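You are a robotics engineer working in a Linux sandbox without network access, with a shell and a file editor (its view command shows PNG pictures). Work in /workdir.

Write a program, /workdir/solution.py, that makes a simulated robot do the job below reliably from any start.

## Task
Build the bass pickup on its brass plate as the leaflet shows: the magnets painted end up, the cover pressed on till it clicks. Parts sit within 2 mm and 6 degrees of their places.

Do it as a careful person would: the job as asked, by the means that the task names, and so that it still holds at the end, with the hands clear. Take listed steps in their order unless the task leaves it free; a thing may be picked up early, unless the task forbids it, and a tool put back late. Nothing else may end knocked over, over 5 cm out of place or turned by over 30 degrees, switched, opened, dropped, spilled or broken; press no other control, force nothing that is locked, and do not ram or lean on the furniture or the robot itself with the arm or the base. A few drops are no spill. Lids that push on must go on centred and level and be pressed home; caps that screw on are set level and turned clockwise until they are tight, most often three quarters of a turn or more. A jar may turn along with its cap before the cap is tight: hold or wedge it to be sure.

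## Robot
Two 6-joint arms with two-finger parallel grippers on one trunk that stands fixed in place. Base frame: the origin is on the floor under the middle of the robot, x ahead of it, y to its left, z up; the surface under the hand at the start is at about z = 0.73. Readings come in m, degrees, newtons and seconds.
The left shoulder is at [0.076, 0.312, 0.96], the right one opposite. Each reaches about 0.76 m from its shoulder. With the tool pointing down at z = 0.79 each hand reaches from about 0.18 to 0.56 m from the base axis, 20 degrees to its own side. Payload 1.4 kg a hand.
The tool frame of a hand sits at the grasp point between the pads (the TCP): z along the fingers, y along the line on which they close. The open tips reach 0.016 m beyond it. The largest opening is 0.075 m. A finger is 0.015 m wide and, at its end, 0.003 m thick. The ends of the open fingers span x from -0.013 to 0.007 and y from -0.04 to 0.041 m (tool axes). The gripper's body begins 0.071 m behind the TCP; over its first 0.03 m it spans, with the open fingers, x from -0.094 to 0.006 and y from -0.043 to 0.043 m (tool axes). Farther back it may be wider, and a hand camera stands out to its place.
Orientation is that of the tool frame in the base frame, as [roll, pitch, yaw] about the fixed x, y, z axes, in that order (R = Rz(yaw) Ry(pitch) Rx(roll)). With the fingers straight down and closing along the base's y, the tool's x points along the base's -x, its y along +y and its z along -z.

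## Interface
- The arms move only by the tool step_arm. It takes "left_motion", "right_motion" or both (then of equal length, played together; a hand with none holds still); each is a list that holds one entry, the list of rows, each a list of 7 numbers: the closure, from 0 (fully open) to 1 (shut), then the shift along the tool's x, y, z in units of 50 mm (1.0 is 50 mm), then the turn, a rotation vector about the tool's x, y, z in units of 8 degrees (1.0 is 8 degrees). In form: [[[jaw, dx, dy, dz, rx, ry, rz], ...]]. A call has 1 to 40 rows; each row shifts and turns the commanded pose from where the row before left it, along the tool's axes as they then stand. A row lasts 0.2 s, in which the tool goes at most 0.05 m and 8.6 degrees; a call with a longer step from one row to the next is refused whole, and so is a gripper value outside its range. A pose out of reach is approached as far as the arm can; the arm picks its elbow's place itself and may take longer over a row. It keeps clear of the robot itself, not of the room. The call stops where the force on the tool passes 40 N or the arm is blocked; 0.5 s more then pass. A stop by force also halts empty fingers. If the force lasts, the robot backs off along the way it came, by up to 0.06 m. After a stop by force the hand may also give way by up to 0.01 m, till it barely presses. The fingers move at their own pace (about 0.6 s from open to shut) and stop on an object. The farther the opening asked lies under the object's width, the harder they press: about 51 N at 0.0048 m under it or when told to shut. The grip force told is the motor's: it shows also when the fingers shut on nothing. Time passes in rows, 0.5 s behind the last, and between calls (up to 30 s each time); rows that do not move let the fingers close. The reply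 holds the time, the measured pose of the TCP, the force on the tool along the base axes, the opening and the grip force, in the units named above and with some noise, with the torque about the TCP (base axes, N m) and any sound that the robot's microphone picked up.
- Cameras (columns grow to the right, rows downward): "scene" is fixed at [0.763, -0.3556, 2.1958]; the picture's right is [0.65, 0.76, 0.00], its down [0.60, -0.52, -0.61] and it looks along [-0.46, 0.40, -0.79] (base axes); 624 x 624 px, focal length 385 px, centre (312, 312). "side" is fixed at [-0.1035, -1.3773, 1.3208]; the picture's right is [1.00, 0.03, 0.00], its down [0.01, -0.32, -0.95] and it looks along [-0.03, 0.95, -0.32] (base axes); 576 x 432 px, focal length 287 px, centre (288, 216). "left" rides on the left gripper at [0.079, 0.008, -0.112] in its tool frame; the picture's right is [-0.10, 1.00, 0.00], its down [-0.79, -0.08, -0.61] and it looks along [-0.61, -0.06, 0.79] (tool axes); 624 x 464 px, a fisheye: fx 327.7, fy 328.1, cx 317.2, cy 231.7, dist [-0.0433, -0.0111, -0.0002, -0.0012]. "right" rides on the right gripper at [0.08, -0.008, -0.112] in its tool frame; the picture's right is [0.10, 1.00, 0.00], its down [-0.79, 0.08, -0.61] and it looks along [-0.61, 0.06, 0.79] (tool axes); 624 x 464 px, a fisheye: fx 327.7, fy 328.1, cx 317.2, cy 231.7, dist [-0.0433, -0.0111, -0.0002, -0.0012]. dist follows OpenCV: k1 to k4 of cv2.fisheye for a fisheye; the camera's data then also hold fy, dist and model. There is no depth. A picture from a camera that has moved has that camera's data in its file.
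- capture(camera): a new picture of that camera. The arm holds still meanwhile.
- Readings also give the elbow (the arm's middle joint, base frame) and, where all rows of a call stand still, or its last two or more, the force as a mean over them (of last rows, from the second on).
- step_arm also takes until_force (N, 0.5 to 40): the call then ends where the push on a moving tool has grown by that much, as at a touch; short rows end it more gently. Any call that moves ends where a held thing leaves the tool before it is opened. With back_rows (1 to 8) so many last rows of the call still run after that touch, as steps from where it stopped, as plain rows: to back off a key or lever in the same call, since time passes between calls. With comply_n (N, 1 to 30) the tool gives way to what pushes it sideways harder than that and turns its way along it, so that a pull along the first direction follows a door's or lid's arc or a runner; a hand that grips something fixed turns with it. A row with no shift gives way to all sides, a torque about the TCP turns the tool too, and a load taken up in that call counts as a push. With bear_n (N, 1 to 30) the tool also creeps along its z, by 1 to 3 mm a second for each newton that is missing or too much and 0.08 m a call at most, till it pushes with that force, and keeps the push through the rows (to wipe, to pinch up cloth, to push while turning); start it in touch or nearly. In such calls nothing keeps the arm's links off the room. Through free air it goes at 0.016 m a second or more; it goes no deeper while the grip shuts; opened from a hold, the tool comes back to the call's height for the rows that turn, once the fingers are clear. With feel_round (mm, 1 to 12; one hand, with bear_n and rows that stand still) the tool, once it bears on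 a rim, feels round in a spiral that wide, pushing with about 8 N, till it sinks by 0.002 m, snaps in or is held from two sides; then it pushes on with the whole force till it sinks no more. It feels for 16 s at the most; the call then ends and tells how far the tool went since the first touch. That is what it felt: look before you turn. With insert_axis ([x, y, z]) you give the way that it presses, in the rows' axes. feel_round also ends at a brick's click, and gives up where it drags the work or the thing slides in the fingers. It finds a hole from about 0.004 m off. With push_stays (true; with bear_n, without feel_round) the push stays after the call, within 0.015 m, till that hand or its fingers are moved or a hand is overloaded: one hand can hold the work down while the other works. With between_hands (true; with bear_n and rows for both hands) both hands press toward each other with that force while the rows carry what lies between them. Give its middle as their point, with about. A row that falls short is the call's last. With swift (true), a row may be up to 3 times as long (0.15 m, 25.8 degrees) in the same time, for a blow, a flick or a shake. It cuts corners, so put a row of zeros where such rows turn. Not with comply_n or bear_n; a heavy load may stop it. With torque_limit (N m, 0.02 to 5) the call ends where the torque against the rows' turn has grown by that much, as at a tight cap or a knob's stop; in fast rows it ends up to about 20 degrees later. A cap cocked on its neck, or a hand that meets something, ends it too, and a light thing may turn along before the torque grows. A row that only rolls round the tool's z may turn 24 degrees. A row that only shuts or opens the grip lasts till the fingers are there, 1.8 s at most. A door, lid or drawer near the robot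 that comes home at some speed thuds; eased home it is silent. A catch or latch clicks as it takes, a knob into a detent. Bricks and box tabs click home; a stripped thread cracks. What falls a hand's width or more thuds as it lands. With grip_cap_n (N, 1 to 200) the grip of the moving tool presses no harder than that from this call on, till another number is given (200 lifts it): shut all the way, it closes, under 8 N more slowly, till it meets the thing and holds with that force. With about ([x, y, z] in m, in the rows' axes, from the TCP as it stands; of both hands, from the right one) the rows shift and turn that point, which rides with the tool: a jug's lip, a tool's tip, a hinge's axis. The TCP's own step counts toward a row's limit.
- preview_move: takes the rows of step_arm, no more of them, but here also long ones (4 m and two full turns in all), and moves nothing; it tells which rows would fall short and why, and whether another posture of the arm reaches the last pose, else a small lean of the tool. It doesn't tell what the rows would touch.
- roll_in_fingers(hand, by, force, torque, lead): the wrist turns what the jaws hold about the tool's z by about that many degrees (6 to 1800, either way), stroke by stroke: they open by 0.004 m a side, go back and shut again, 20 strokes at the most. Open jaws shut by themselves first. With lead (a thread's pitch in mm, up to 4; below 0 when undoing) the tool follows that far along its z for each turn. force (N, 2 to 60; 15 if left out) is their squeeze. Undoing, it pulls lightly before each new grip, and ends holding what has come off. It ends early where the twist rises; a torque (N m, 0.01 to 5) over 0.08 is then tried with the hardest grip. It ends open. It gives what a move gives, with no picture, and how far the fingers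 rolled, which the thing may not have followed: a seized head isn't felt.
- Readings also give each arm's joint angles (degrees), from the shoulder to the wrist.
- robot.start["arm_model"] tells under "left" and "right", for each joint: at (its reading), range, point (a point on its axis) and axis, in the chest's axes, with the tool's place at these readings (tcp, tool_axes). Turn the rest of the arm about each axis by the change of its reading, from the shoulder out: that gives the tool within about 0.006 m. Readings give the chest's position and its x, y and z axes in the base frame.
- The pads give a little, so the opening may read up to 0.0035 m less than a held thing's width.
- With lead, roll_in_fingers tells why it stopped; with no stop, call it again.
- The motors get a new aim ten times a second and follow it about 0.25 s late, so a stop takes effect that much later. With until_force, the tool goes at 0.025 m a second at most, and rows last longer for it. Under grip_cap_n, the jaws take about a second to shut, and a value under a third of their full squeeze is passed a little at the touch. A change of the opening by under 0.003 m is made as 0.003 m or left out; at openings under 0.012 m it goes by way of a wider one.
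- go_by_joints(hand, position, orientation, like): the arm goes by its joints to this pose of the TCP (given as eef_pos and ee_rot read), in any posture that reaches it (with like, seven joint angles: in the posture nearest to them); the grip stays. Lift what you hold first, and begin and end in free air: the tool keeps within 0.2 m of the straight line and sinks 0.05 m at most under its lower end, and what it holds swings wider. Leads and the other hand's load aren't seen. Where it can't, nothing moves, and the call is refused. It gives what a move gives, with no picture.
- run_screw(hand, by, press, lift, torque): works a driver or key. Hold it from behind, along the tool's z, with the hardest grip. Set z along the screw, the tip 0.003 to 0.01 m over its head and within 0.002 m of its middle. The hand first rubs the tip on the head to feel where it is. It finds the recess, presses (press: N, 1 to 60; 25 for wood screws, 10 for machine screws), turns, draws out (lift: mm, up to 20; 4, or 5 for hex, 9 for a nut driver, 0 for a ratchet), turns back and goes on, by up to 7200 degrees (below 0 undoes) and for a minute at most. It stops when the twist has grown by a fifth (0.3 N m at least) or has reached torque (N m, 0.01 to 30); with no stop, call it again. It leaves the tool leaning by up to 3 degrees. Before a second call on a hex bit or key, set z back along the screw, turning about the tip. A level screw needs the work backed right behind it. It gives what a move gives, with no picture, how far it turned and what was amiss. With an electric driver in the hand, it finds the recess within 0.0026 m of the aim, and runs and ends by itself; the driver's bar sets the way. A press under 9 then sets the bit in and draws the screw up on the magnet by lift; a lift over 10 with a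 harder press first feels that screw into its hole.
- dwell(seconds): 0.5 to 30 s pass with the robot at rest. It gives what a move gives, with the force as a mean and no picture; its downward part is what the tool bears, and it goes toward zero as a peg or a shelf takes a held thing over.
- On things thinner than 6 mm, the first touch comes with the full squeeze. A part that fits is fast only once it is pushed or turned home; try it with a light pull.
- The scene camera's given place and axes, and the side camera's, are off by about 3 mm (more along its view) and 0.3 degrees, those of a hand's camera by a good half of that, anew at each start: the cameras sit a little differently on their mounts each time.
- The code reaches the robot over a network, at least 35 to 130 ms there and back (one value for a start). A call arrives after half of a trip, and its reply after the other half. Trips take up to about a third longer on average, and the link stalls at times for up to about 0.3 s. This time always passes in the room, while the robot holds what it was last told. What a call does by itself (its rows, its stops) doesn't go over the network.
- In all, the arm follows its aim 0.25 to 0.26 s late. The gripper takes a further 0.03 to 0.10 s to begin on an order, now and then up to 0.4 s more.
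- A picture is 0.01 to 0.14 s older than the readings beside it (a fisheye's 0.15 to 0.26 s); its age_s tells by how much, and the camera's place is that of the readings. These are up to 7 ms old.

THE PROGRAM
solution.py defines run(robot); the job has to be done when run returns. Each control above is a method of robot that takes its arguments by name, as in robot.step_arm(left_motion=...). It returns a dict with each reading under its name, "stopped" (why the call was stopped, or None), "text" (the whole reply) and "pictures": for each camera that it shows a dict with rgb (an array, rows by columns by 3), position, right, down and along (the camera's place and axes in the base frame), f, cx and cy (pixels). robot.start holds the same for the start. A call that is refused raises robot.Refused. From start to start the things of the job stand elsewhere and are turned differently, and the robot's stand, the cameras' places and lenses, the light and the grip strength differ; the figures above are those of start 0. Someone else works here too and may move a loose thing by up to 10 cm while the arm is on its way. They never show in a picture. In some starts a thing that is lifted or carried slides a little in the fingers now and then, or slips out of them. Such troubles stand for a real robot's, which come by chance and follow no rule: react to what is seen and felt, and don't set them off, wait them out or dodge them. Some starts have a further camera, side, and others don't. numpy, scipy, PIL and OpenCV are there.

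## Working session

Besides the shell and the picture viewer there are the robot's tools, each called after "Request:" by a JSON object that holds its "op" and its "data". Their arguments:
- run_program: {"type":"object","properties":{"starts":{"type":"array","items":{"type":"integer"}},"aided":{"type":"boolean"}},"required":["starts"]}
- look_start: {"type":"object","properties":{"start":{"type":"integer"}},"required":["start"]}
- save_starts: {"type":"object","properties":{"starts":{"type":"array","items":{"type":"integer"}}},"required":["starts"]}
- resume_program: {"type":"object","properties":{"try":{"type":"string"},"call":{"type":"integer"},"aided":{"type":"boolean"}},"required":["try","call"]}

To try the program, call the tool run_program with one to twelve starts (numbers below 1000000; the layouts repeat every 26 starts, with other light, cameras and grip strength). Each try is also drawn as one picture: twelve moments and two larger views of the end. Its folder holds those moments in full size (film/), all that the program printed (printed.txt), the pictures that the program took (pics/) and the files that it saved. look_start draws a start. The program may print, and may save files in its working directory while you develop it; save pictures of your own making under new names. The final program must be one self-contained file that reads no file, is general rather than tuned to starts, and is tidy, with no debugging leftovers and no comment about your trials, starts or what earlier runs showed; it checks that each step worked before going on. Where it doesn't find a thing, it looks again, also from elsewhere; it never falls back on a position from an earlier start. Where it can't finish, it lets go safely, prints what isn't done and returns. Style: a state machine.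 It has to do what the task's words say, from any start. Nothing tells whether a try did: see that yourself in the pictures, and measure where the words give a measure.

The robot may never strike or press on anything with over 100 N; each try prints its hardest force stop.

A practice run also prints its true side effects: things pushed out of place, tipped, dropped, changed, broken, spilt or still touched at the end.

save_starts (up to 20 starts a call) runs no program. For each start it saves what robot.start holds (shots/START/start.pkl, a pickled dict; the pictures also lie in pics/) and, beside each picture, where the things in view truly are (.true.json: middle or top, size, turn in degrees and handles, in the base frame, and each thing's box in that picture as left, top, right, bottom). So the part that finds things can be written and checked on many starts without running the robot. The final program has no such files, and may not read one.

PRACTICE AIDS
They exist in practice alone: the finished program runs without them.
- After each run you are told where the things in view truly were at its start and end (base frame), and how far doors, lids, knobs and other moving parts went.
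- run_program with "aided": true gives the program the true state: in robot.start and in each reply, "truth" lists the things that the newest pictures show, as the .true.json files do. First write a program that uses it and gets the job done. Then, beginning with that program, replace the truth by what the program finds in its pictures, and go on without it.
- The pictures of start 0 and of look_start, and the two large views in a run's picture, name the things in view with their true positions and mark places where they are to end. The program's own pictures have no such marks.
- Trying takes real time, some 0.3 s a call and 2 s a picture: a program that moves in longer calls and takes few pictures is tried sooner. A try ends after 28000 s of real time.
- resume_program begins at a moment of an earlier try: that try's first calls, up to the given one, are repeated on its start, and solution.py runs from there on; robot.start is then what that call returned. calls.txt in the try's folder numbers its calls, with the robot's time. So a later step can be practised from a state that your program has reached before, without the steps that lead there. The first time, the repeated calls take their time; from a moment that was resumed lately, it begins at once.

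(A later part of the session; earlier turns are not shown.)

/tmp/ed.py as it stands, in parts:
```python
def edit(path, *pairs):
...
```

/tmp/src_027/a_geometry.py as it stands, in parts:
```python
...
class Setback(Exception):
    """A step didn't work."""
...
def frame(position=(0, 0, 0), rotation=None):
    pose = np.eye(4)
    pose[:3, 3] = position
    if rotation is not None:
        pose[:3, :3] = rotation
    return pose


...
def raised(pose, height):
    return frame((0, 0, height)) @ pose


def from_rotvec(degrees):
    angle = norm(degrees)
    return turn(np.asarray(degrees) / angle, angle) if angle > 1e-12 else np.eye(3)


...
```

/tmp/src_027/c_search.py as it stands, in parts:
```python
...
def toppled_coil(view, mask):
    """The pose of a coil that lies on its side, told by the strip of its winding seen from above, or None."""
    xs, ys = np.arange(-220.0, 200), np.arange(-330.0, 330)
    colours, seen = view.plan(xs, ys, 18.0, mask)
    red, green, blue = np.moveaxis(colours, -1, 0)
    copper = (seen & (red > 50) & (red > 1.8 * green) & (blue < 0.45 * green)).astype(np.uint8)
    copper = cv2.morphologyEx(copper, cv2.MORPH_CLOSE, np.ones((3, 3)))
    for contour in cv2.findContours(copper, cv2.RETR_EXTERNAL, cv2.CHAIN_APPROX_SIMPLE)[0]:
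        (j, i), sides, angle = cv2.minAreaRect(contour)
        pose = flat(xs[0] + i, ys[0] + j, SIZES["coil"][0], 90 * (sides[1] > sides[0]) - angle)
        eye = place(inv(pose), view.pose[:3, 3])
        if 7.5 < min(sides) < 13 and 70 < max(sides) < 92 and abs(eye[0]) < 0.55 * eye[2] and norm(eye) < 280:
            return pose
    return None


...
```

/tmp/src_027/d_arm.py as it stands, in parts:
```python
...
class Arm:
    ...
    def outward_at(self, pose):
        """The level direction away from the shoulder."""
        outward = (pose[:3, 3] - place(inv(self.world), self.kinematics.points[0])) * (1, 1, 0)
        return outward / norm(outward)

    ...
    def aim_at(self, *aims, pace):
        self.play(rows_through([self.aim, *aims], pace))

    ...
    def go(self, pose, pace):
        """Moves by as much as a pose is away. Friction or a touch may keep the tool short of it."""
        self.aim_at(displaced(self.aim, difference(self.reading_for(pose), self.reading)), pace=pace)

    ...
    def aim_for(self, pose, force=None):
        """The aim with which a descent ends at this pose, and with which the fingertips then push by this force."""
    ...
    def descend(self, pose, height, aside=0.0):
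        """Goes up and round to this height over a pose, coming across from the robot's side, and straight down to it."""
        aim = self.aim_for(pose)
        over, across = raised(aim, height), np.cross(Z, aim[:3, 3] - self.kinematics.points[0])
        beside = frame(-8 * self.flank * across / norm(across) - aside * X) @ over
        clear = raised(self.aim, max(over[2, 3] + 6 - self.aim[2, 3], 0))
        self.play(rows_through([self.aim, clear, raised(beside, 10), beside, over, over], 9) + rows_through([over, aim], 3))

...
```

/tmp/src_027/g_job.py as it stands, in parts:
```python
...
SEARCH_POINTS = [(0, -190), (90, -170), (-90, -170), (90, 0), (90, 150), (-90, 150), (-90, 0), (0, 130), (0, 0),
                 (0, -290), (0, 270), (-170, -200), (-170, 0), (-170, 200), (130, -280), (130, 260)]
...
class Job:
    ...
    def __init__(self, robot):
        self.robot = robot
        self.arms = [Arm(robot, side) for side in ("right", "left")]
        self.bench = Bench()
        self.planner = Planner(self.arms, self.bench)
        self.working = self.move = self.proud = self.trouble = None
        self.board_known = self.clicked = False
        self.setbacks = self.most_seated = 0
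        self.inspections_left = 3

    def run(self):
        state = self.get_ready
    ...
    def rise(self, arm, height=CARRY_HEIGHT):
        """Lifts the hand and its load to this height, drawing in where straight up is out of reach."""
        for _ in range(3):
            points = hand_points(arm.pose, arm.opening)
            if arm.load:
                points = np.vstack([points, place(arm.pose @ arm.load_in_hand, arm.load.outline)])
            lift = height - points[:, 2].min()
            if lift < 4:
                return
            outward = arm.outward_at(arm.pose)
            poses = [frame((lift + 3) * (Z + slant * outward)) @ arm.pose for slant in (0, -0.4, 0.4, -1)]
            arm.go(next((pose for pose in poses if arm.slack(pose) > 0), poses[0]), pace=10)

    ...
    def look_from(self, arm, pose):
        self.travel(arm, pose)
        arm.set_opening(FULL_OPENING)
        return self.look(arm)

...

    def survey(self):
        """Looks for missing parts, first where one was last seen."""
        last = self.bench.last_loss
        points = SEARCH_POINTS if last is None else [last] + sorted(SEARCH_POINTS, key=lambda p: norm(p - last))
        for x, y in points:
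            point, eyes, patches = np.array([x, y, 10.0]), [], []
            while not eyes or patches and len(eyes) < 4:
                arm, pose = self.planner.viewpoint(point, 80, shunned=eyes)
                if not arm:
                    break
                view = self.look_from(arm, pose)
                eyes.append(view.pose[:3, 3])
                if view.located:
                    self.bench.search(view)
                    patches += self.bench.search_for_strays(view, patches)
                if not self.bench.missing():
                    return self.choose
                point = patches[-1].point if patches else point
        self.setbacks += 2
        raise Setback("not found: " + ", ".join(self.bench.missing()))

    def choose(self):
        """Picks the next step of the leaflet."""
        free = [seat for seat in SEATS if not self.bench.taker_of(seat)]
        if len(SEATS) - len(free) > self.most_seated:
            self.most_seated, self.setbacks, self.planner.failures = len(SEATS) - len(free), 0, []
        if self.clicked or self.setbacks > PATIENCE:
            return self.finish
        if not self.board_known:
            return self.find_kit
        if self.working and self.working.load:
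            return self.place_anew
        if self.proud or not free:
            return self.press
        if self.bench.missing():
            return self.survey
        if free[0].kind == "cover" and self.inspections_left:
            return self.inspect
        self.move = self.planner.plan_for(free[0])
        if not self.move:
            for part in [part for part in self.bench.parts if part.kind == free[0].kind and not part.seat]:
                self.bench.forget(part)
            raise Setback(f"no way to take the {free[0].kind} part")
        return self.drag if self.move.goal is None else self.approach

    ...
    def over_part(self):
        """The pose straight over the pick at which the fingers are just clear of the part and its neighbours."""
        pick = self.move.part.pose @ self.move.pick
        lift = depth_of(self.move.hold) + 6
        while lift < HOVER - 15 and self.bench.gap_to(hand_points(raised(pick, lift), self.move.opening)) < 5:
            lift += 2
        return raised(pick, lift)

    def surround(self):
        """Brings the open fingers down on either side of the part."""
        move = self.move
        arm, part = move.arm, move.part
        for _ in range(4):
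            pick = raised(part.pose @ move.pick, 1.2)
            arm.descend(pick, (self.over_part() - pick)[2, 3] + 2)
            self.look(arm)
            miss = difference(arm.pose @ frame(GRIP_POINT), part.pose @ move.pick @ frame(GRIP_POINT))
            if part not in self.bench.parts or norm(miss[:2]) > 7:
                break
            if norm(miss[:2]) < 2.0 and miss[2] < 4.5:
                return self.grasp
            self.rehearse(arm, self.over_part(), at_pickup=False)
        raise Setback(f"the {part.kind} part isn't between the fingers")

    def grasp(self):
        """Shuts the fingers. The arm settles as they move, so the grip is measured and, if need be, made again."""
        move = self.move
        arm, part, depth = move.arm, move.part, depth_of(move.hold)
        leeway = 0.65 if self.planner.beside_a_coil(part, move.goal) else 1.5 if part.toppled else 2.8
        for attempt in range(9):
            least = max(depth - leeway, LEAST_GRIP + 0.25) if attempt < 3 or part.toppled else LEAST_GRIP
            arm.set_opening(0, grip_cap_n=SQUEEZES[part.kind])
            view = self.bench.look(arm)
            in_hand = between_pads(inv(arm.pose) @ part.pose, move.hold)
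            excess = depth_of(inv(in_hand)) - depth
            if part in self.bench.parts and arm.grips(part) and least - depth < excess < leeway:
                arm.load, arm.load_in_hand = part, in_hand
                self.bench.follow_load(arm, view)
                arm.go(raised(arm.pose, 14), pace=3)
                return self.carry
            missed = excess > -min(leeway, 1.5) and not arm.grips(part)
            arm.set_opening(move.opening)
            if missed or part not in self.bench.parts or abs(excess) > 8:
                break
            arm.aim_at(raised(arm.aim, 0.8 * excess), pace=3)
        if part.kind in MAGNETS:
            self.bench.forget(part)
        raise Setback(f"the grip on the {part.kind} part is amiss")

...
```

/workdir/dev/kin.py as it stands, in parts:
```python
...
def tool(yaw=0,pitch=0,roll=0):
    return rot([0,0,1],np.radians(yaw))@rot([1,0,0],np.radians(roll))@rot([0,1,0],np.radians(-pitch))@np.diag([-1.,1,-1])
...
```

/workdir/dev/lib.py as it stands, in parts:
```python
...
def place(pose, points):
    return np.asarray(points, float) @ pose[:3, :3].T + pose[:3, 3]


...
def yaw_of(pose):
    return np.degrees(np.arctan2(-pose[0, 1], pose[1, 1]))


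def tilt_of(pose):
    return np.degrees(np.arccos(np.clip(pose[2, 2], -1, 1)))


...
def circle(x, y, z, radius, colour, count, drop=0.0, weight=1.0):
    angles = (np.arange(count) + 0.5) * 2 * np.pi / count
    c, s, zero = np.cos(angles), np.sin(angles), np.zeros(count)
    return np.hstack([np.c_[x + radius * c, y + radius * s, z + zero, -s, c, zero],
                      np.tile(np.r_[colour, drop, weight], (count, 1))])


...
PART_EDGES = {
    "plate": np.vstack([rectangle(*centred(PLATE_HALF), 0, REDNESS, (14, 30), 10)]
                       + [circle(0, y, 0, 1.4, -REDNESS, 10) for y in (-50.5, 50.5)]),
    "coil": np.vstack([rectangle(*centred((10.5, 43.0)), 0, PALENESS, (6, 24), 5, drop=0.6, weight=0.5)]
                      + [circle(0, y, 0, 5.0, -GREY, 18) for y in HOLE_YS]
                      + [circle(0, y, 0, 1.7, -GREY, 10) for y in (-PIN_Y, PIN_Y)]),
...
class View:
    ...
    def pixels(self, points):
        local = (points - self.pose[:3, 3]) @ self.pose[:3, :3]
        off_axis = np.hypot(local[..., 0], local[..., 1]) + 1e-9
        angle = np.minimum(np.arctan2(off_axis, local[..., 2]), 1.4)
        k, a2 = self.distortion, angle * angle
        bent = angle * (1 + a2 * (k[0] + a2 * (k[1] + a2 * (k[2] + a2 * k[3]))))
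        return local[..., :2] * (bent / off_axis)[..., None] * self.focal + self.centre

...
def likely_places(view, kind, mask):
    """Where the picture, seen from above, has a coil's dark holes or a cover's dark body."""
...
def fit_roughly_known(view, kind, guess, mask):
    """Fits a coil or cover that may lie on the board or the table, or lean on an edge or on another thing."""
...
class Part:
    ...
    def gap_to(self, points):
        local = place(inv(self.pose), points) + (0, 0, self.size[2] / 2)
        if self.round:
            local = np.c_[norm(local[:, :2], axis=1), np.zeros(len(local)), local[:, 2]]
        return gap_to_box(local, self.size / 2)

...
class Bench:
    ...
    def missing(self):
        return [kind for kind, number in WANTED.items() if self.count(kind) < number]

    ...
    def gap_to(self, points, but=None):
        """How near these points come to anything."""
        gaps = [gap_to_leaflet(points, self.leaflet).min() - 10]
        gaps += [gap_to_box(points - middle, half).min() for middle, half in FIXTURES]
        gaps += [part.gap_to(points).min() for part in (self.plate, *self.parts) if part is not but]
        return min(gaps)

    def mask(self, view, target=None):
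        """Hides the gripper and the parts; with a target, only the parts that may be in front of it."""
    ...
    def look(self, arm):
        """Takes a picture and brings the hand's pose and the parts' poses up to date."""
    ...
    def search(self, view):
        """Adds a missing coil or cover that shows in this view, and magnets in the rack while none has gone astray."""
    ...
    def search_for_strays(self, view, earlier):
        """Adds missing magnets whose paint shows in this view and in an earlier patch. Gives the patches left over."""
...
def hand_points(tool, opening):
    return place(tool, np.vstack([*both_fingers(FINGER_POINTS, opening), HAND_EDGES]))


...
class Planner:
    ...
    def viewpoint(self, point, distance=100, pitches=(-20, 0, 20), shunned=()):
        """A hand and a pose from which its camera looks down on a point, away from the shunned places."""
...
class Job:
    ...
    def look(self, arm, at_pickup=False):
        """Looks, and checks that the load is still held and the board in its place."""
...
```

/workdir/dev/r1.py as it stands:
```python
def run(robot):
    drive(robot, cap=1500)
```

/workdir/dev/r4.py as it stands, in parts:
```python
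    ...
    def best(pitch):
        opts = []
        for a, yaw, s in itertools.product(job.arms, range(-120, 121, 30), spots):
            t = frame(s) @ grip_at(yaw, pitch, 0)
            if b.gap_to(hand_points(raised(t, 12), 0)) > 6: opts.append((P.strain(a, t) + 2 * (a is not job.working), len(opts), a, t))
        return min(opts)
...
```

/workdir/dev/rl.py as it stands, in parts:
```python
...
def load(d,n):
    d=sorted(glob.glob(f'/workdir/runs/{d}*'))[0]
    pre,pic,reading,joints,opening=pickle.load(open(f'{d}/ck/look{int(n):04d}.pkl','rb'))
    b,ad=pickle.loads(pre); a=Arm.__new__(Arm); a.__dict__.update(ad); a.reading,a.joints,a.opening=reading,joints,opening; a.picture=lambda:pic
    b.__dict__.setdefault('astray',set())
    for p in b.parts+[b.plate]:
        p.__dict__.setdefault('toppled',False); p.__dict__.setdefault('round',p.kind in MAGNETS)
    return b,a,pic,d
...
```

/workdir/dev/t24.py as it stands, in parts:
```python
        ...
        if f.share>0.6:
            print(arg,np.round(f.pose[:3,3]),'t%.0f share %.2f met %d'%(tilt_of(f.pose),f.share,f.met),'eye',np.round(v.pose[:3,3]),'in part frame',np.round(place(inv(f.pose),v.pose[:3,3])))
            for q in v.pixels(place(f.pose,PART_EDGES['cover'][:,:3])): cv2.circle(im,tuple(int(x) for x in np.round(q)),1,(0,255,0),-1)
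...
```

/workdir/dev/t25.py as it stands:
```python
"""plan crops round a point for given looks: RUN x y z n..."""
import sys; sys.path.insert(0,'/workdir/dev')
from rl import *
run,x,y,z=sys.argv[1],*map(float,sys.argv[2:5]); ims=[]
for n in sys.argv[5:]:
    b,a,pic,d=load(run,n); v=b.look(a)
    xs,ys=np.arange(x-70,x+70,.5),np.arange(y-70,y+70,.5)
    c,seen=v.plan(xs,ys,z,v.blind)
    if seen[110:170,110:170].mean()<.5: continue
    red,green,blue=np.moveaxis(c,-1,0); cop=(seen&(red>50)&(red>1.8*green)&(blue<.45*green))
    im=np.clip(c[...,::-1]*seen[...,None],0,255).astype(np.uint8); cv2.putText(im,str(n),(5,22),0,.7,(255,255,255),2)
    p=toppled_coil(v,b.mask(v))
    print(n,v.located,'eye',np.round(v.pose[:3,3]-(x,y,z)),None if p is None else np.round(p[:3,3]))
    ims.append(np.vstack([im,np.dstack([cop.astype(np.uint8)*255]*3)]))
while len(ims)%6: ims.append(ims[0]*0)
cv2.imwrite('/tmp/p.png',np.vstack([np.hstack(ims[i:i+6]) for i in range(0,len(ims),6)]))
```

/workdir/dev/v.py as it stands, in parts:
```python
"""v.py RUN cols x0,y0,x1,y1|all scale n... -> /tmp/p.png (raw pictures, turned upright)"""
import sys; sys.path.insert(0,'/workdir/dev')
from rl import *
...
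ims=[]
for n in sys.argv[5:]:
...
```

View /tmp/p.png

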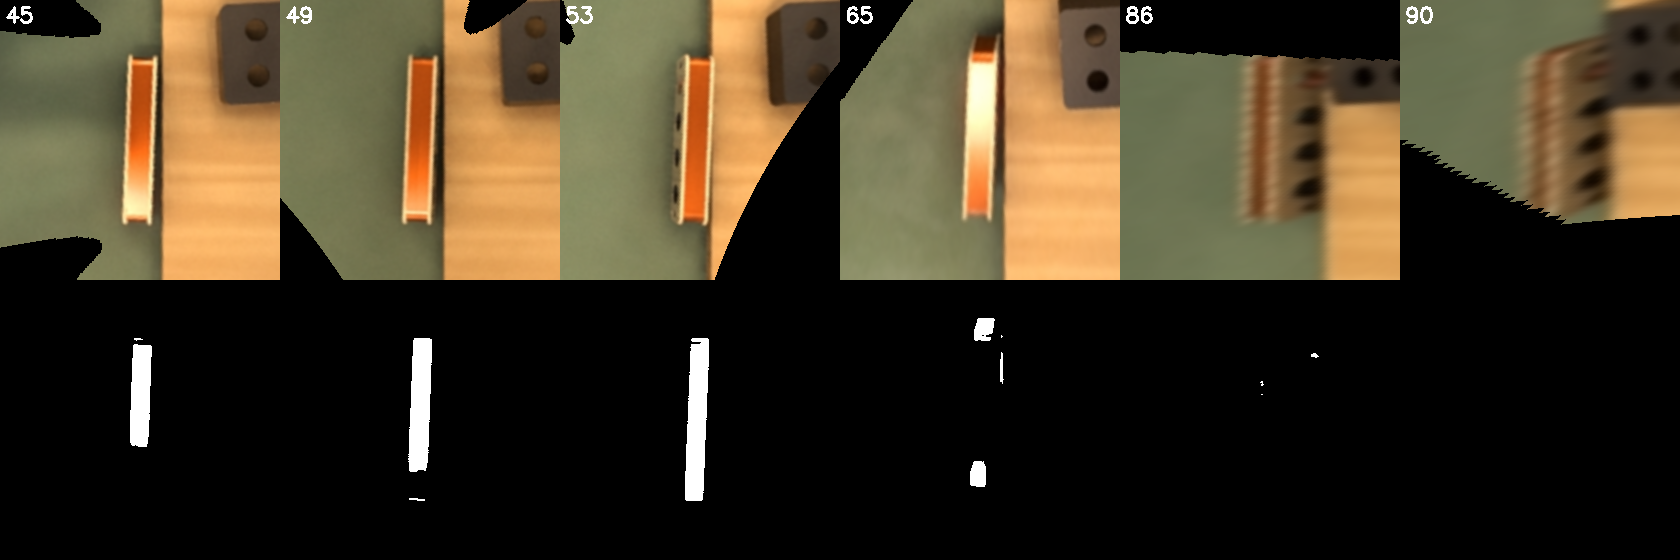

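```bash
cd /workdir && python3 - <<'EOF'
import sys; sys.path.insert(0,'/workdir/dev'); from ed import edit
edit('src/a_geometry.py',
('''def from_rotvec(degrees):''','''def way_out(tool):
    """The steepest way in which the fingers slide off what lies between them, for a millimetre of height."""
    up = Z - tool[2, 1] * tool[:3, 1]
    return up / up[2]


def withdrawn(tool, height):
    return frame(height * way_out(tool)) @ tool


def from_rotvec(degrees):'''))
edit('src/c_search.py', ("70 < max(sides) < 92","40 < max(sides) < 92"),
('''    """The pose of a coil that lies on its side, told by the strip of its winding seen from above, or None."""''',
 '''    """The pose of a coil that lies on its side, told by the strip of its winding (less any glare), or None."""'''))
edit('src/d_arm.py',
('''        """Goes up and round to this height over a pose, coming across from the robot's side, and straight down to it."""
        aim = self.aim_for(pose)
        over, across = raised(aim, height), np.cross(Z, aim[:3, 3] - self.kinematics.points[0])
''','''        """Goes up and round to this height over a pose, coming across from the robot's side, and then down to it."""
        aim, up = self.aim_for(pose), Z if self.load else self.world[:3, :3] @ way_out(pose)
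        over, across = frame(height * up) @ aim, np.cross(Z, aim[:3, 3] - self.kinematics.points[0])
'''),
("clear = raised(self.aim, max(over[2, 3] + 6 - self.aim[2, 3], 0))","clear = frame(max(over[2, 3] + 6 - self.aim[2, 3], 0) * up) @ self.aim"))
edit('src/g_job.py',
('''            outward = arm.outward_at(arm.pose)
            poses = [frame((lift + 3) * (Z + slant * outward)) @ arm.pose for slant in (0, -0.4, 0.4, -1)]
''','''            up, outward = Z if arm.load else way_out(arm.pose), arm.outward_at(arm.pose)
            poses = [frame((lift + 3) * (up + slant * outward)) @ arm.pose for slant in (0, -0.4, 0.4, -1)]
'''),
('''        """The pose straight over the pick at which''','''        """The pose over the pick at which'''),
("hand_points(raised(pick, lift), self.move.opening)) < 5","hand_points(withdrawn(pick, lift), self.move.opening)) < 5"),
("        return raised(pick, lift)\n","        return withdrawn(pick, lift)\n"),
("pick = raised(part.pose @ move.pick, 1.2)","pick = withdrawn(part.pose @ move.pick, 1.2)"),
("arm.aim_at(raised(arm.aim, 0.8 * excess), pace=3)","arm.go(withdrawn(arm.pose, 0.8 * excess), pace=3)"),
(('''    def survey(self):''','''    def choose(self):'''),'''    def survey(self):
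        """Looks for missing parts, first where one was last seen, and each time from elsewhere."""
        last = self.bench.last_loss
        points = SEARCH_POINTS if last is None else [last] + sorted(SEARCH_POINTS, key=lambda p: norm(p - last))
        for x, y in points:
            point, eyes, patches = np.array([x, y, 10.0]), self.eyes.setdefault((x, y), []), []
            for _ in range(4):
                arm, pose = self.planner.viewpoint(point, 80, shunned=eyes)
                if not arm:
                    break
                view = self.look_from(arm, pose)
                eyes.append(view.pose[:3, 3])
                if view.located:
                    self.bench.search(view)
                    patches += self.bench.search_for_strays(view, patches)
                if not self.bench.missing():
                    self.eyes = {}
                    return self.choose
                if patches:
                    point = patches[-1].point
                elif view.located or len(eyes) > 1:
                    break
        self.setbacks += 2
        raise Setback("not found: " + ", ".join(self.bench.missing()))

'''),
('''        self.inspections_left = 3
''','''        self.inspections_left = 3
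        self.eyes = {}
'''))
EOF
sed -n '/def survey/,/def grasp/p' src/g_job.py | head -40; cat dev/ed.py; grep -E "STATE.*(approach.*cover|drag|recover|survey|finish|set_down)|STRAY|DROPPED|TRUTH|Error|TEXT|LOST|GONE" runs/027_start59/log.txt | cut -c1-200
```

```text
    def survey(self):
        """Looks for missing parts, first where one was last seen, and each time from elsewhere."""
        last = self.bench.last_loss
        points = SEARCH_POINTS if last is None else [last] + sorted(SEARCH_POINTS, key=lambda p: norm(p - last))
        for x, y in points:
            point, eyes, patches = np.array([x, y, 10.0]), self.eyes.setdefault((x, y), []), []
            for _ in range(4):
                arm, pose = self.planner.viewpoint(point, 80, shunned=eyes)
                if not arm:
                    break
                view = self.look_from(arm, pose)
                eyes.append(view.pose[:3, 3])
                if view.located:
                    self.bench.search(view)
                    patches += self.bench.search_for_strays(view, patches)
                if not self.bench.missing():
                    self.eyes = {}
                    return self.choose
                if patches:
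                    point = patches[-1].point
                elif view.located or len(eyes) > 1:
                    break
        self.setbacks += 2
        raise Setback("not found: " + ", ".join(self.bench.missing()))

    def choose(self):
        """Picks the next step of the leaflet."""
        free = [seat for seat in SEATS if not self.bench.taker_of(seat)]
        if len(SEATS) - len(free) > self.most_seated:
            self.most_seated, self.setbacks, self.planner.failures = len(SEATS) - len(free), 0, []
        if self.clicked or self.setbacks > PATIENCE:
            return self.finish
        if not self.board_known:
            return self.find_kit
        if self.working and self.working.load:
            return self.place_anew
        if self.proud or not free:
            return self.press
        if self.bench.missing():
            return self.survey
def edit(path, *pairs):
    s = open(path).read()
    for a, b in pairs:
        if isinstance(a, tuple):
            i = s.index(a[0]); j = s.index(a[1], i + 1) if a[1] else len(s)
            s = s[:i] + b + s[j:]
        else:
            assert s.count(a) == 1, (s.count(a), a)
            s = s.replace(a, b)
    open(path, 'w').write(s)
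STATE 13 t20 survey 
STATE 18 t30 drag right coil~(96.2 -198.1 15.4 y-18.7 t0.0) pitch 42 at [  82.31 -198.91   32.06] way [-23.67   8.03   0.  ]
STATE 29 t63 survey 
STATE 33 t70 drag right coil~(97.1 -197.5 14.9 y-18.4 t0.0) pitch 36 at [  84.4  -198.02   32.22] way [-23.72   7.91   0.  ]
STATE 44 t102 survey 
  TRUTH moved black pickup cover [498. -35. 747.] [496. -35. 747.]
STATE 48 t110 drag right coil~(97.9 -197.4 14.3 y-18.8 t0.0) pitch 48 at [  83.   -198.48   30.11] way [-23.67   8.04   0.  ]
STATE 59 t142 survey 
STATE 63 t149 drag right coil~(98.2 -196.9 14.0 y-18.9 t0.0) pitch 54 at [  82.24 -198.29   28.81] way [-23.65   8.11   0.  ]
STATE 74 t182 survey 
STATE 78 t190 drag right coil~(97.7 -197.5 14.6 y-18.4 t0.0) pitch 42 at [  83.88 -198.32   31.24] way [-23.72   7.91   0.  ]
STATE 89 t221 survey 
STATE 124 t279 drag right coil(111.9 -201.3 8.0 y-18.5 t32.5) pitch 42 at [  93.24 -232.22   24.62] way [-37.21 -14.68   0.  ]
STATE 137 t339 survey 
STATE 161 t407 set_down 
  TRUTH moved pickup kit board [550. 100. 738.] [548. 100. 738.]
STATE 455 t846 approach left cover(-52.1 -136.2 16.4 y3.1 t0.2) pitch 36 open 63 spin 0 way [0.5 0.5 0. ] 
DROPPED cover at row 7 of 9 hand [ 1.14  5.84 65.35]
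STATE 476 t873 recover !! 1 the cover part slipped out
STATE 476 t873 survey 
STATE 480 t882 approach left cover(-10.9 -36.9 26.3 y2.7 t13.6) pitch -24 open 63 spin 0 way [0.5 0.5 0. ] 
DROPPED cover at row 5 of 6 hand [ 1.39  3.15 66.07]
STATE 501 t910 recover !! 2 the cover part slipped out
STATE 501 t910 survey 
STATE 558 t1035 recover !! 5 not found: cover
STATE 558 t1035 survey 
STATE 616 t1170 recover !! 8 not found: cover
STATE 616 t1170 survey 
STATE 674 t1307 finish !! 11 not found: cover
```

```bash
cd /workdir && python3 - <<'EOF'
import sys; sys.path.insert(0,'/workdir/dev'); from ed import edit
edit('src/g_job.py',("arm.go(withdrawn(arm.pose, 0.8 * excess), pace=3)","arm.aim_at(frame(0.8 * excess * way_out(part.pose @ move.pick)) @ arm.aim, pace=3)"))
EOF
dev/build.sh dev/r1.py; sed -n '/STATE 13 t20 survey/,/STATE 44/p' runs/027_start59/log.txt | cut -c1-200; sed -n '/STATE 89 t221 survey/,/STATE 161/p' runs/027_start59/log.txt | cut -c1-200
```

```text
STATE 13 t20 survey 
 look 18 r ok corr [ 0.09 -7.66  1.21  0.66 -0.2  -0.53] op 74.9 board:43/74,..83..,70/72 cover:128/167,..34..,117/204 coil:134/134  
STATE 18 t30 choose 
  parts plate(0.0 0.0 2.6 y-0.0 t0.0) cover(-50.2 -135.0 17.8 y2.3 t3.0) coil(11.6 -135.2 14.1 y-5.2 t1.3) coil~(96.2 -198.1 15.4 y-18.7 t0.0) leaflet 219.9 magnets 8
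STATE 18 t30 drag right coil~(96.2 -198.1 15.4 y-18.7 t0.0) pitch 42 at [  82.31 -198.91   32.06] way [-23.67   8.03   0.  ]
 look 22 r ok corr [  1.74 -11.53  -3.07  -1.77  -1.16  -0.2 ] op 0.0 board:79/132,..4..,105/108 coil:146/152  
 look 25 r ok corr [-0.96 -2.21  1.21 -0.13  0.68 -0.  ] op 0.0 board:129/130,130/131 coil:146/152  
  MISS [-2.86  0.31  3.61 -0.28  0.71  0.2 ] lead [ 0.26 -0.97 -4.8 ]
STATE 29 t63 choose 
  parts plate(0.0 0.0 2.6 y-0.0 t0.0) cover(-50.2 -135.0 17.8 y2.3 t3.0) coil(9.7 -134.9 13.8 y-5.1 t0.1) leaflet 219.9 magnets 8
STATE 29 t63 survey 
 look 33 r ok corr [ 0.33  2.09 -0.8   0.19 -0.39  0.11] op 74.9 board:73/74,72/74 cover:153/187,..34..,107/204 coil:149/149  
STATE 33 t70 choose 
  parts plate(0.0 0.0 2.6 y-0.0 t0.0) cover(-50.5 -135.2 17.8 y2.8 t4.0) coil(11.4 -135.1 13.6 y-5.2 t0.2) coil~(97.1 -197.5 14.9 y-18.4 t0.0) leaflet 219.9 magnets 8
STATE 33 t70 drag right coil~(97.1 -197.5 14.9 y-18.4 t0.0) pitch 36 at [  84.4  -198.02   32.22] way [-23.72   7.91   0.  ]
 look 37 r ok corr [ 1.9  -1.3  -0.08 -0.04 -0.37  0.02] op 0.0 board:129/131,126/129 coil:146/152  
 look 40 r ok corr [-0.59 -0.97  0.36 -0.06  0.68  0.15] op 0.0 board:131/132,133/134 coil:146/152  
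  MISS [-0.33  2.09  4.82  0.13  0.29  0.13] lead [-1.14 -1.58 -4.75]
STATE 44 t102 choose 
STATE 89 t221 survey 
 look 93 r ok corr [ 0.48  0.73 -0.92  0.12 -0.46  0.07] op 74.5 board:73/74,74/74 cover:155/185,..34..,108/204 coil:148/148  
STATE 93 t229 choose 
  parts plate(0.0 0.0 2.6 y-0.0 t0.0) cover(-51.0 -135.2 17.0 y2.7 t2.2) coil(11.0 -135.3 14.2 y-5.2 t0.5) coil(112.2 -201.4 6.8 y-19.2 t33.2) leaflet 219.9 magnets 8
STATE 93 t229 approach left coil(11.0 -135.3 14.2 y-5.2 t0.5) pitch -24 open 35 spin 0 way None 
 look 98 l ok corr [-4.85 -9.01 -3.4   0.36  1.1   0.29] op 34.9 board:27/130,110/110,110/110 cover:177/188 coil:152/152,140/152  
 look 101 l ok corr [-1.03 -2.26  0.43  0.01 -0.02 -0.28] op 34.9 board:116/116,116/116 cover:163/191 coil:132/152,139/152  
  MISS [-0.77 -4.23  4.52 -0.18  0.01 -0.07] lead [-0.49  1.81 -4.14]
STATE 101 t251 surround 
 look 104 l ok corr [ 0.44 -0.59  0.1   0.04  0.03  0.01] op 34.9 board:122/125,122/125 cover:158/192,..34..,113/204 coil:128/152,..22..,94/152  
  MISS [ 0.44  1.54 -1.05  0.23  0.11 -0.04] lead [-0.67 -0.15 -3.09]
STATE 104 t256 grasp 
 look 107 l ok corr [ 0.03  0.05  0.16 -0.05 -0.05 -0.02] op 21.2 board:120/123,120/123 cover:163/201,..34..,116/204 coil:94/127,..22..,72/136  
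  DEPTH 7.6 of 8.5
STATE 108 t260 carry 
 look 111 l ok corr [ 0.15  0.71 -0.59 -0.02  0.03  0.12] op 21.2 board:117/122,117/122 coil:89/126,88/126 cover:157/204,..34..,111/204 load coil(6.0 -133.1 49.0 y-5.2 t10.7) [ 1.13 -0.26 12.55] 
 look 114 l ok corr [ 8.37 -2.35  1.24 -0.06 -0.2   0.09] op 21.2 board:40/212,..6..,198/198 coil:94/126,94/126 plate:47/54 load coil(20.0 -1.0 48.5 y0.3 t0.9) [ 1.15 -0.25 12.58] 
STATE 114 t267 set_on_pins 
 look 117 l ok corr [ 0.17 -0.45 -0.18 -0.03 -0.02 -0.1 ] op 21.2 board:219/219,219/219 coil:104/126,105/126 plate:59/67 load coil(10.3 -0.7 24.2 y0.0 t0.6) [ 1.16 -0.27 12.56] 
  MISS [-0.98 -0.63 -0.84  0.1   0.6  -0.07] lead [ 0.83 -0.9   1.62]
 look 120 l ok corr [ 0.28 -0.03  0.25  0.1  -0.03  0.03] op 21.2 board:219/220,219/220 coil:109/126 plate:51/56 load coil(12.0 -0.3 20.9 y0.0 t0.3) [ 1.15 -0.28 12.56] 
  MISS [ 0.75 -0.24  1.36  0.04 -0.14 -0.01] lead [ 0.31 -0.7   0.37]
  OFF coil [0.98 4.45] [ 0.91 -0.26  4.26] t0.3
STATE 120 t274 release 
 look 124 l ok corr [ 0.    0.74 -0.2  -0.12 -0.03  0.07] op 27.0 board:224/224,224/224 plate:77/89 coil:152/152  
  OFF coil [0.4  0.44] [-0.35 -0.09  0.21] t0.5
STATE 124 t279 choose 
  parts plate(0.0 -0.0 2.6 y-0.1 t0.0) cover(-52.0 -135.1 15.7 y2.9 t1.3) coil(10.9 -0.1 16.6 y-0.1 t0.0)* coil(111.9 -201.3 8.0 y-18.5 t32.5) leaflet 219.9 magnets 8
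STATE 124 t279 drag right coil(111.9 -201.3 8.0 y-18.5 t32.5) pitch 42 at [  93.24 -232.22   24.62] way [-37.21 -14.68   0.  ]
 look 130 r ok corr [ 0.32 -2.21  1.   -0.02  0.46  0.  ] op 0.0 board:91/93,91/91  
 look 133 r ok corr [ 0.03  2.   -0.51  0.14 -0.1   0.36] op 0.0 board:93/95,95/97  
  MISS [ 0.83  3.66  6.79  0.14 -0.29  0.13] lead [-2.75 -1.44 -6.28]
STATE 137 t339 choose 
  parts plate(0.0 -0.0 2.6 y-0.1 t0.0) cover(-52.0 -135.1 15.7 y2.9 t1.3) coil(10.9 -0.1 16.6 y-0.1 t0.0)* leaflet 219.9 magnets 8
STATE 137 t339 survey 
 look 141 r ok corr [ 0.23 -0.3  -0.29 -0.07 -0.39 -0.21] op 74.9 board:71/74,71/74 cover:156/188,..34..,112/204  
STATE 141 t347 choose 
  parts plate(0.0 -0.0 2.6 y-0.1 t0.0) cover(-50.8 -135.3 17.6 y3.0 t5.1) coil(10.9 -0.1 16.6 y-0.1 t0.0)* coil(74.0 -234.6 4.1 y-60.6 t1.4) leaflet 219.9 magnets 8
STATE 141 t347 approach right coil(74.0 -234.6 4.1 y-60.6 t1.4) pitch 48 open 35 spin 0 way None STAGE [-62.   0.]
 look 145 r ok corr [-0.02 -0.03  0.25 -0.15  0.27 -0.14] op 36.0 board:173/200,..83..,174/201 cover:94/94 coil:146/152  
 look 148 r ok corr [-0.29  1.43  0.44  0.05  0.02  0.11] op 36.0 board:123/153,..83..,120/154 coil:138/152  
  MISS [-0.99  2.88  2.13  0.11 -0.08  0.01] lead [-1.75 -2.15 -4.39]
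STATE 148 t390 surround 
 look 151 r ok corr [ 0.76 -0.17  0.03  0.2  -0.02  0.63] op 36.0 board:103/118,105/118  
  MISS [-0.01 -0.6  -1.93  0.17  0.13  0.47] lead [-1.09 -2.08 -2.76]
STATE 151 t395 grasp 
 look 154 r ok corr [ 0.39  0.66 -0.14  0.02 -0.01  0.19] op 20.9 board:103/117,105/121  
  DEPTH 9.6 of 8.5
STATE 155 t400 carry 
 look 158 r ok corr [-0.65  0.32 -0.61 -0.18  0.02 -0.49] op 20.9 board:197/230,200/230 coil:92/112,93/112 cover:104/107 load coil(68.7 -237.7 48.4 y-60.4 t1.9) [-2.15 -0.15 12.19] 
 look 161 r ok corr [ 7.79  1.24 -1.73 -0.57 -0.56 -0.13] op 20.9 board:73/235,..83..,224/249 coil:96/112,115/126 plate:61/70 load coil(-52.2 1.2 44.3 y-0.8 t1.0) [-2.13 -0.12 12.2 ] 
STATE 161 t407 set_down 
```

```bash
cd /workdir && python3 dev/v.py 027_start59 3 all 0.85 18 25 93 133 141 480 && cp /tmp/p.png /tmp/p1.png; python3 dev/t25.py 027_start59 105 -200 12 18 33 48 63 78 93
```

```text
18 True eye [-113.    8.  206.] [  93. -198.   21.]
33 True eye [-112.   18.  205.] [  94. -197.   21.]
48 True eye [-112.   19.  203.] [  94. -197.   21.]
63 True eye [-111.   19.  206.] [  95. -196.   21.]
78 True eye [-113.   18.  203.] [  94. -197.   21.]
93 True eye [-110.   18.  205.] [  95. -197.   21.]
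```

View /tmp/p1.png

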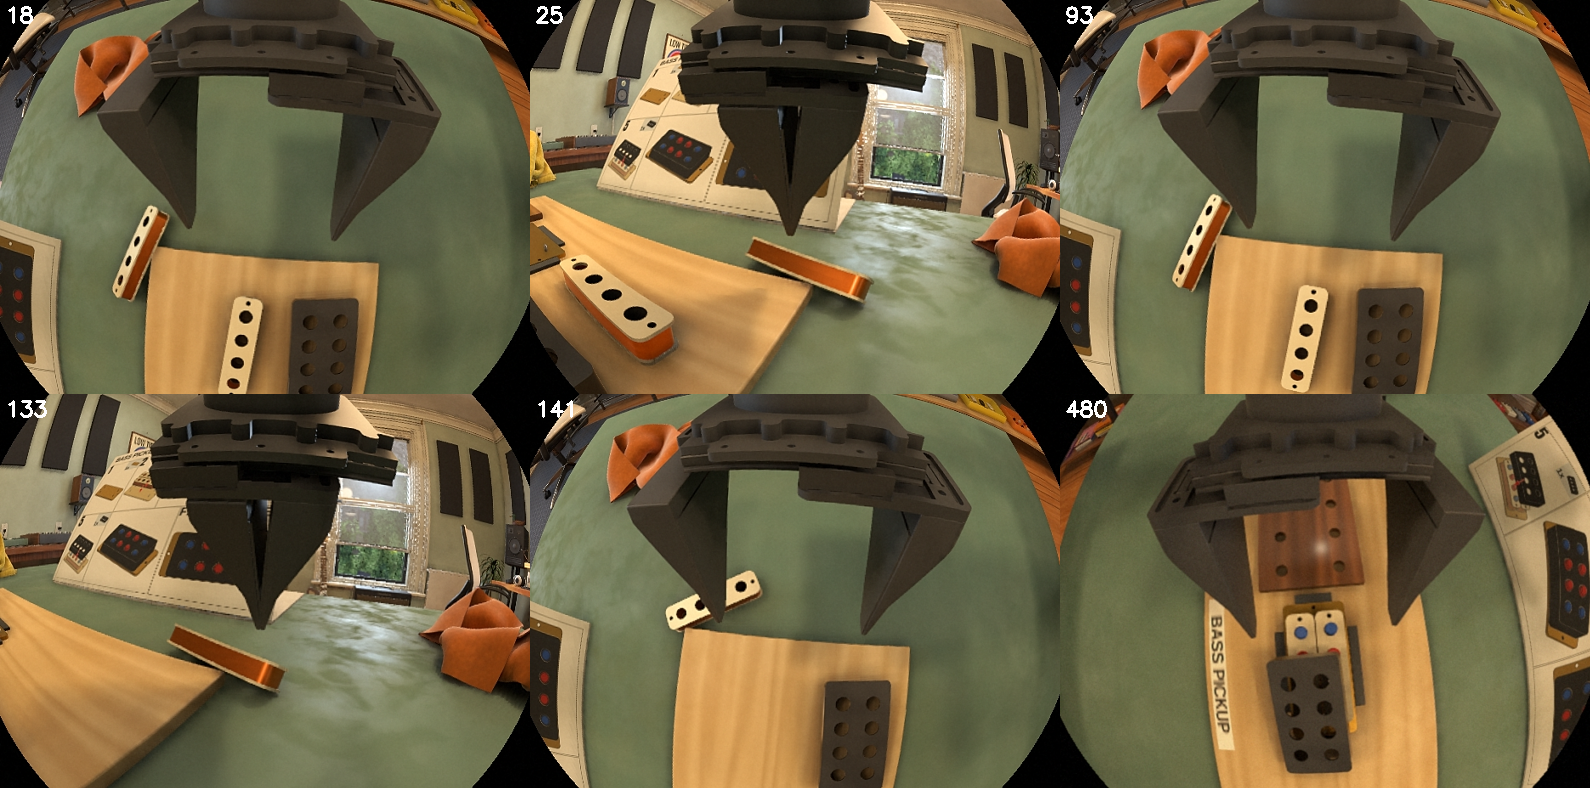

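View /tmp/p.png

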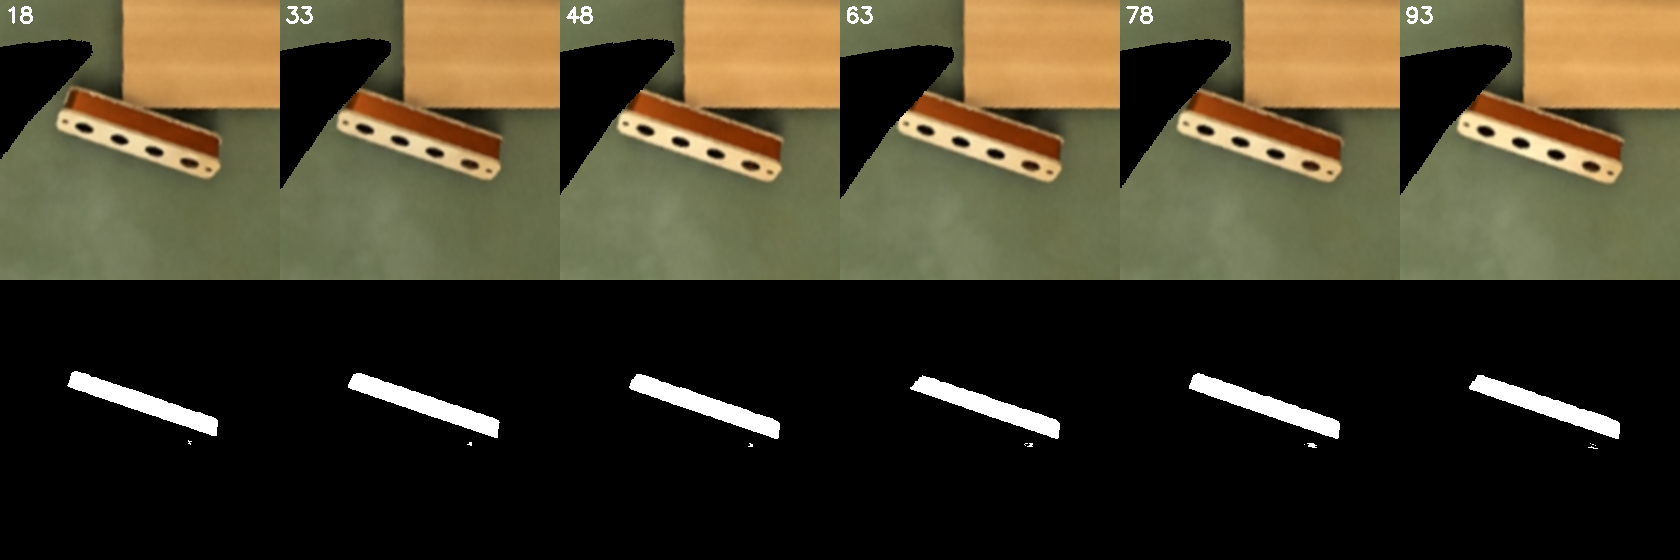

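```bash
cd /workdir && cat > dev/t26.py <<'EOF'
"""search guesses and fits: KIND RUN:n ..."""
import sys; sys.path.insert(0,'/workdir/dev')
from rl import *
ims=[]; kind=sys.argv[1]
for arg in sys.argv[2:]:
    run,n=arg.split(':'); b,a,pic,d=load(run,n); v=b.look(a)
    im=cv2.resize(pic['rgb'][...,::-1],None,fx=3,fy=3,interpolation=cv2.INTER_CUBIC); best=None
    for m,name in ((b.mask(v),'masked'),(v.blind,'all')):
      for g in likely_places(v,kind,m):
        f=fit_roughly_known(v,kind,g,m)
        print(arg,v.located,name,'guess',np.round(g[:2,3]),round(yaw_of(g)),'fit',np.round(f.pose[:3,3]),'t%.0f share %.2f met %d'%(tilt_of(f.pose),f.share,f.met),'eye',np.round(place(inv(f.pose),v.pose[:3,3]))) if f.share>.5 else 0
        if (best is None or f.met>best.met) and all(p.gap_to(f.pose[None,:3,3])[0]>3 for p in b.parts if p.kind==kind): best=f
    if best is None: continue
    px=v.pixels(place(best.pose,PART_EDGES[kind][:,:3]))*3+1
    for q in px: cv2.circle(im,tuple(int(x) for x in np.round(q)),1,(0,255,0),-1)
    c=np.clip(px.mean(0).astype(int),240,(1872-240,1392-240)); im=im[c[1]-240:c[1]+240,c[0]-240:c[0]+240][::-1,::-1].copy(); cv2.putText(im,n,(5,22),0,.7,(255,255,255),2); ims.append(im)
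while len(ims)%3: ims.append(ims[0]*0)
cv2.imwrite('/tmp/p.png',np.vstack([np.hstack(ims[i:i+3]) for i in range(0,len(ims),3)]))
EOF
python3 dev/t26.py coil 027_start59:{18,33,48,63,78,93} | grep -v "guess \[ *[0-9]*\. -13"
```

```text
027_start59:93 True masked guess [ 104. -220.] -18 fit [ 112. -201.    7.] t33 share 0.93 met 142 eye [-213.  -24.  111.]
027_start59:93 True all guess [ 104. -220.] -18 fit [ 112. -201.    7.] t33 share 0.93 met 142 eye [-213.  -24.  111.]
```

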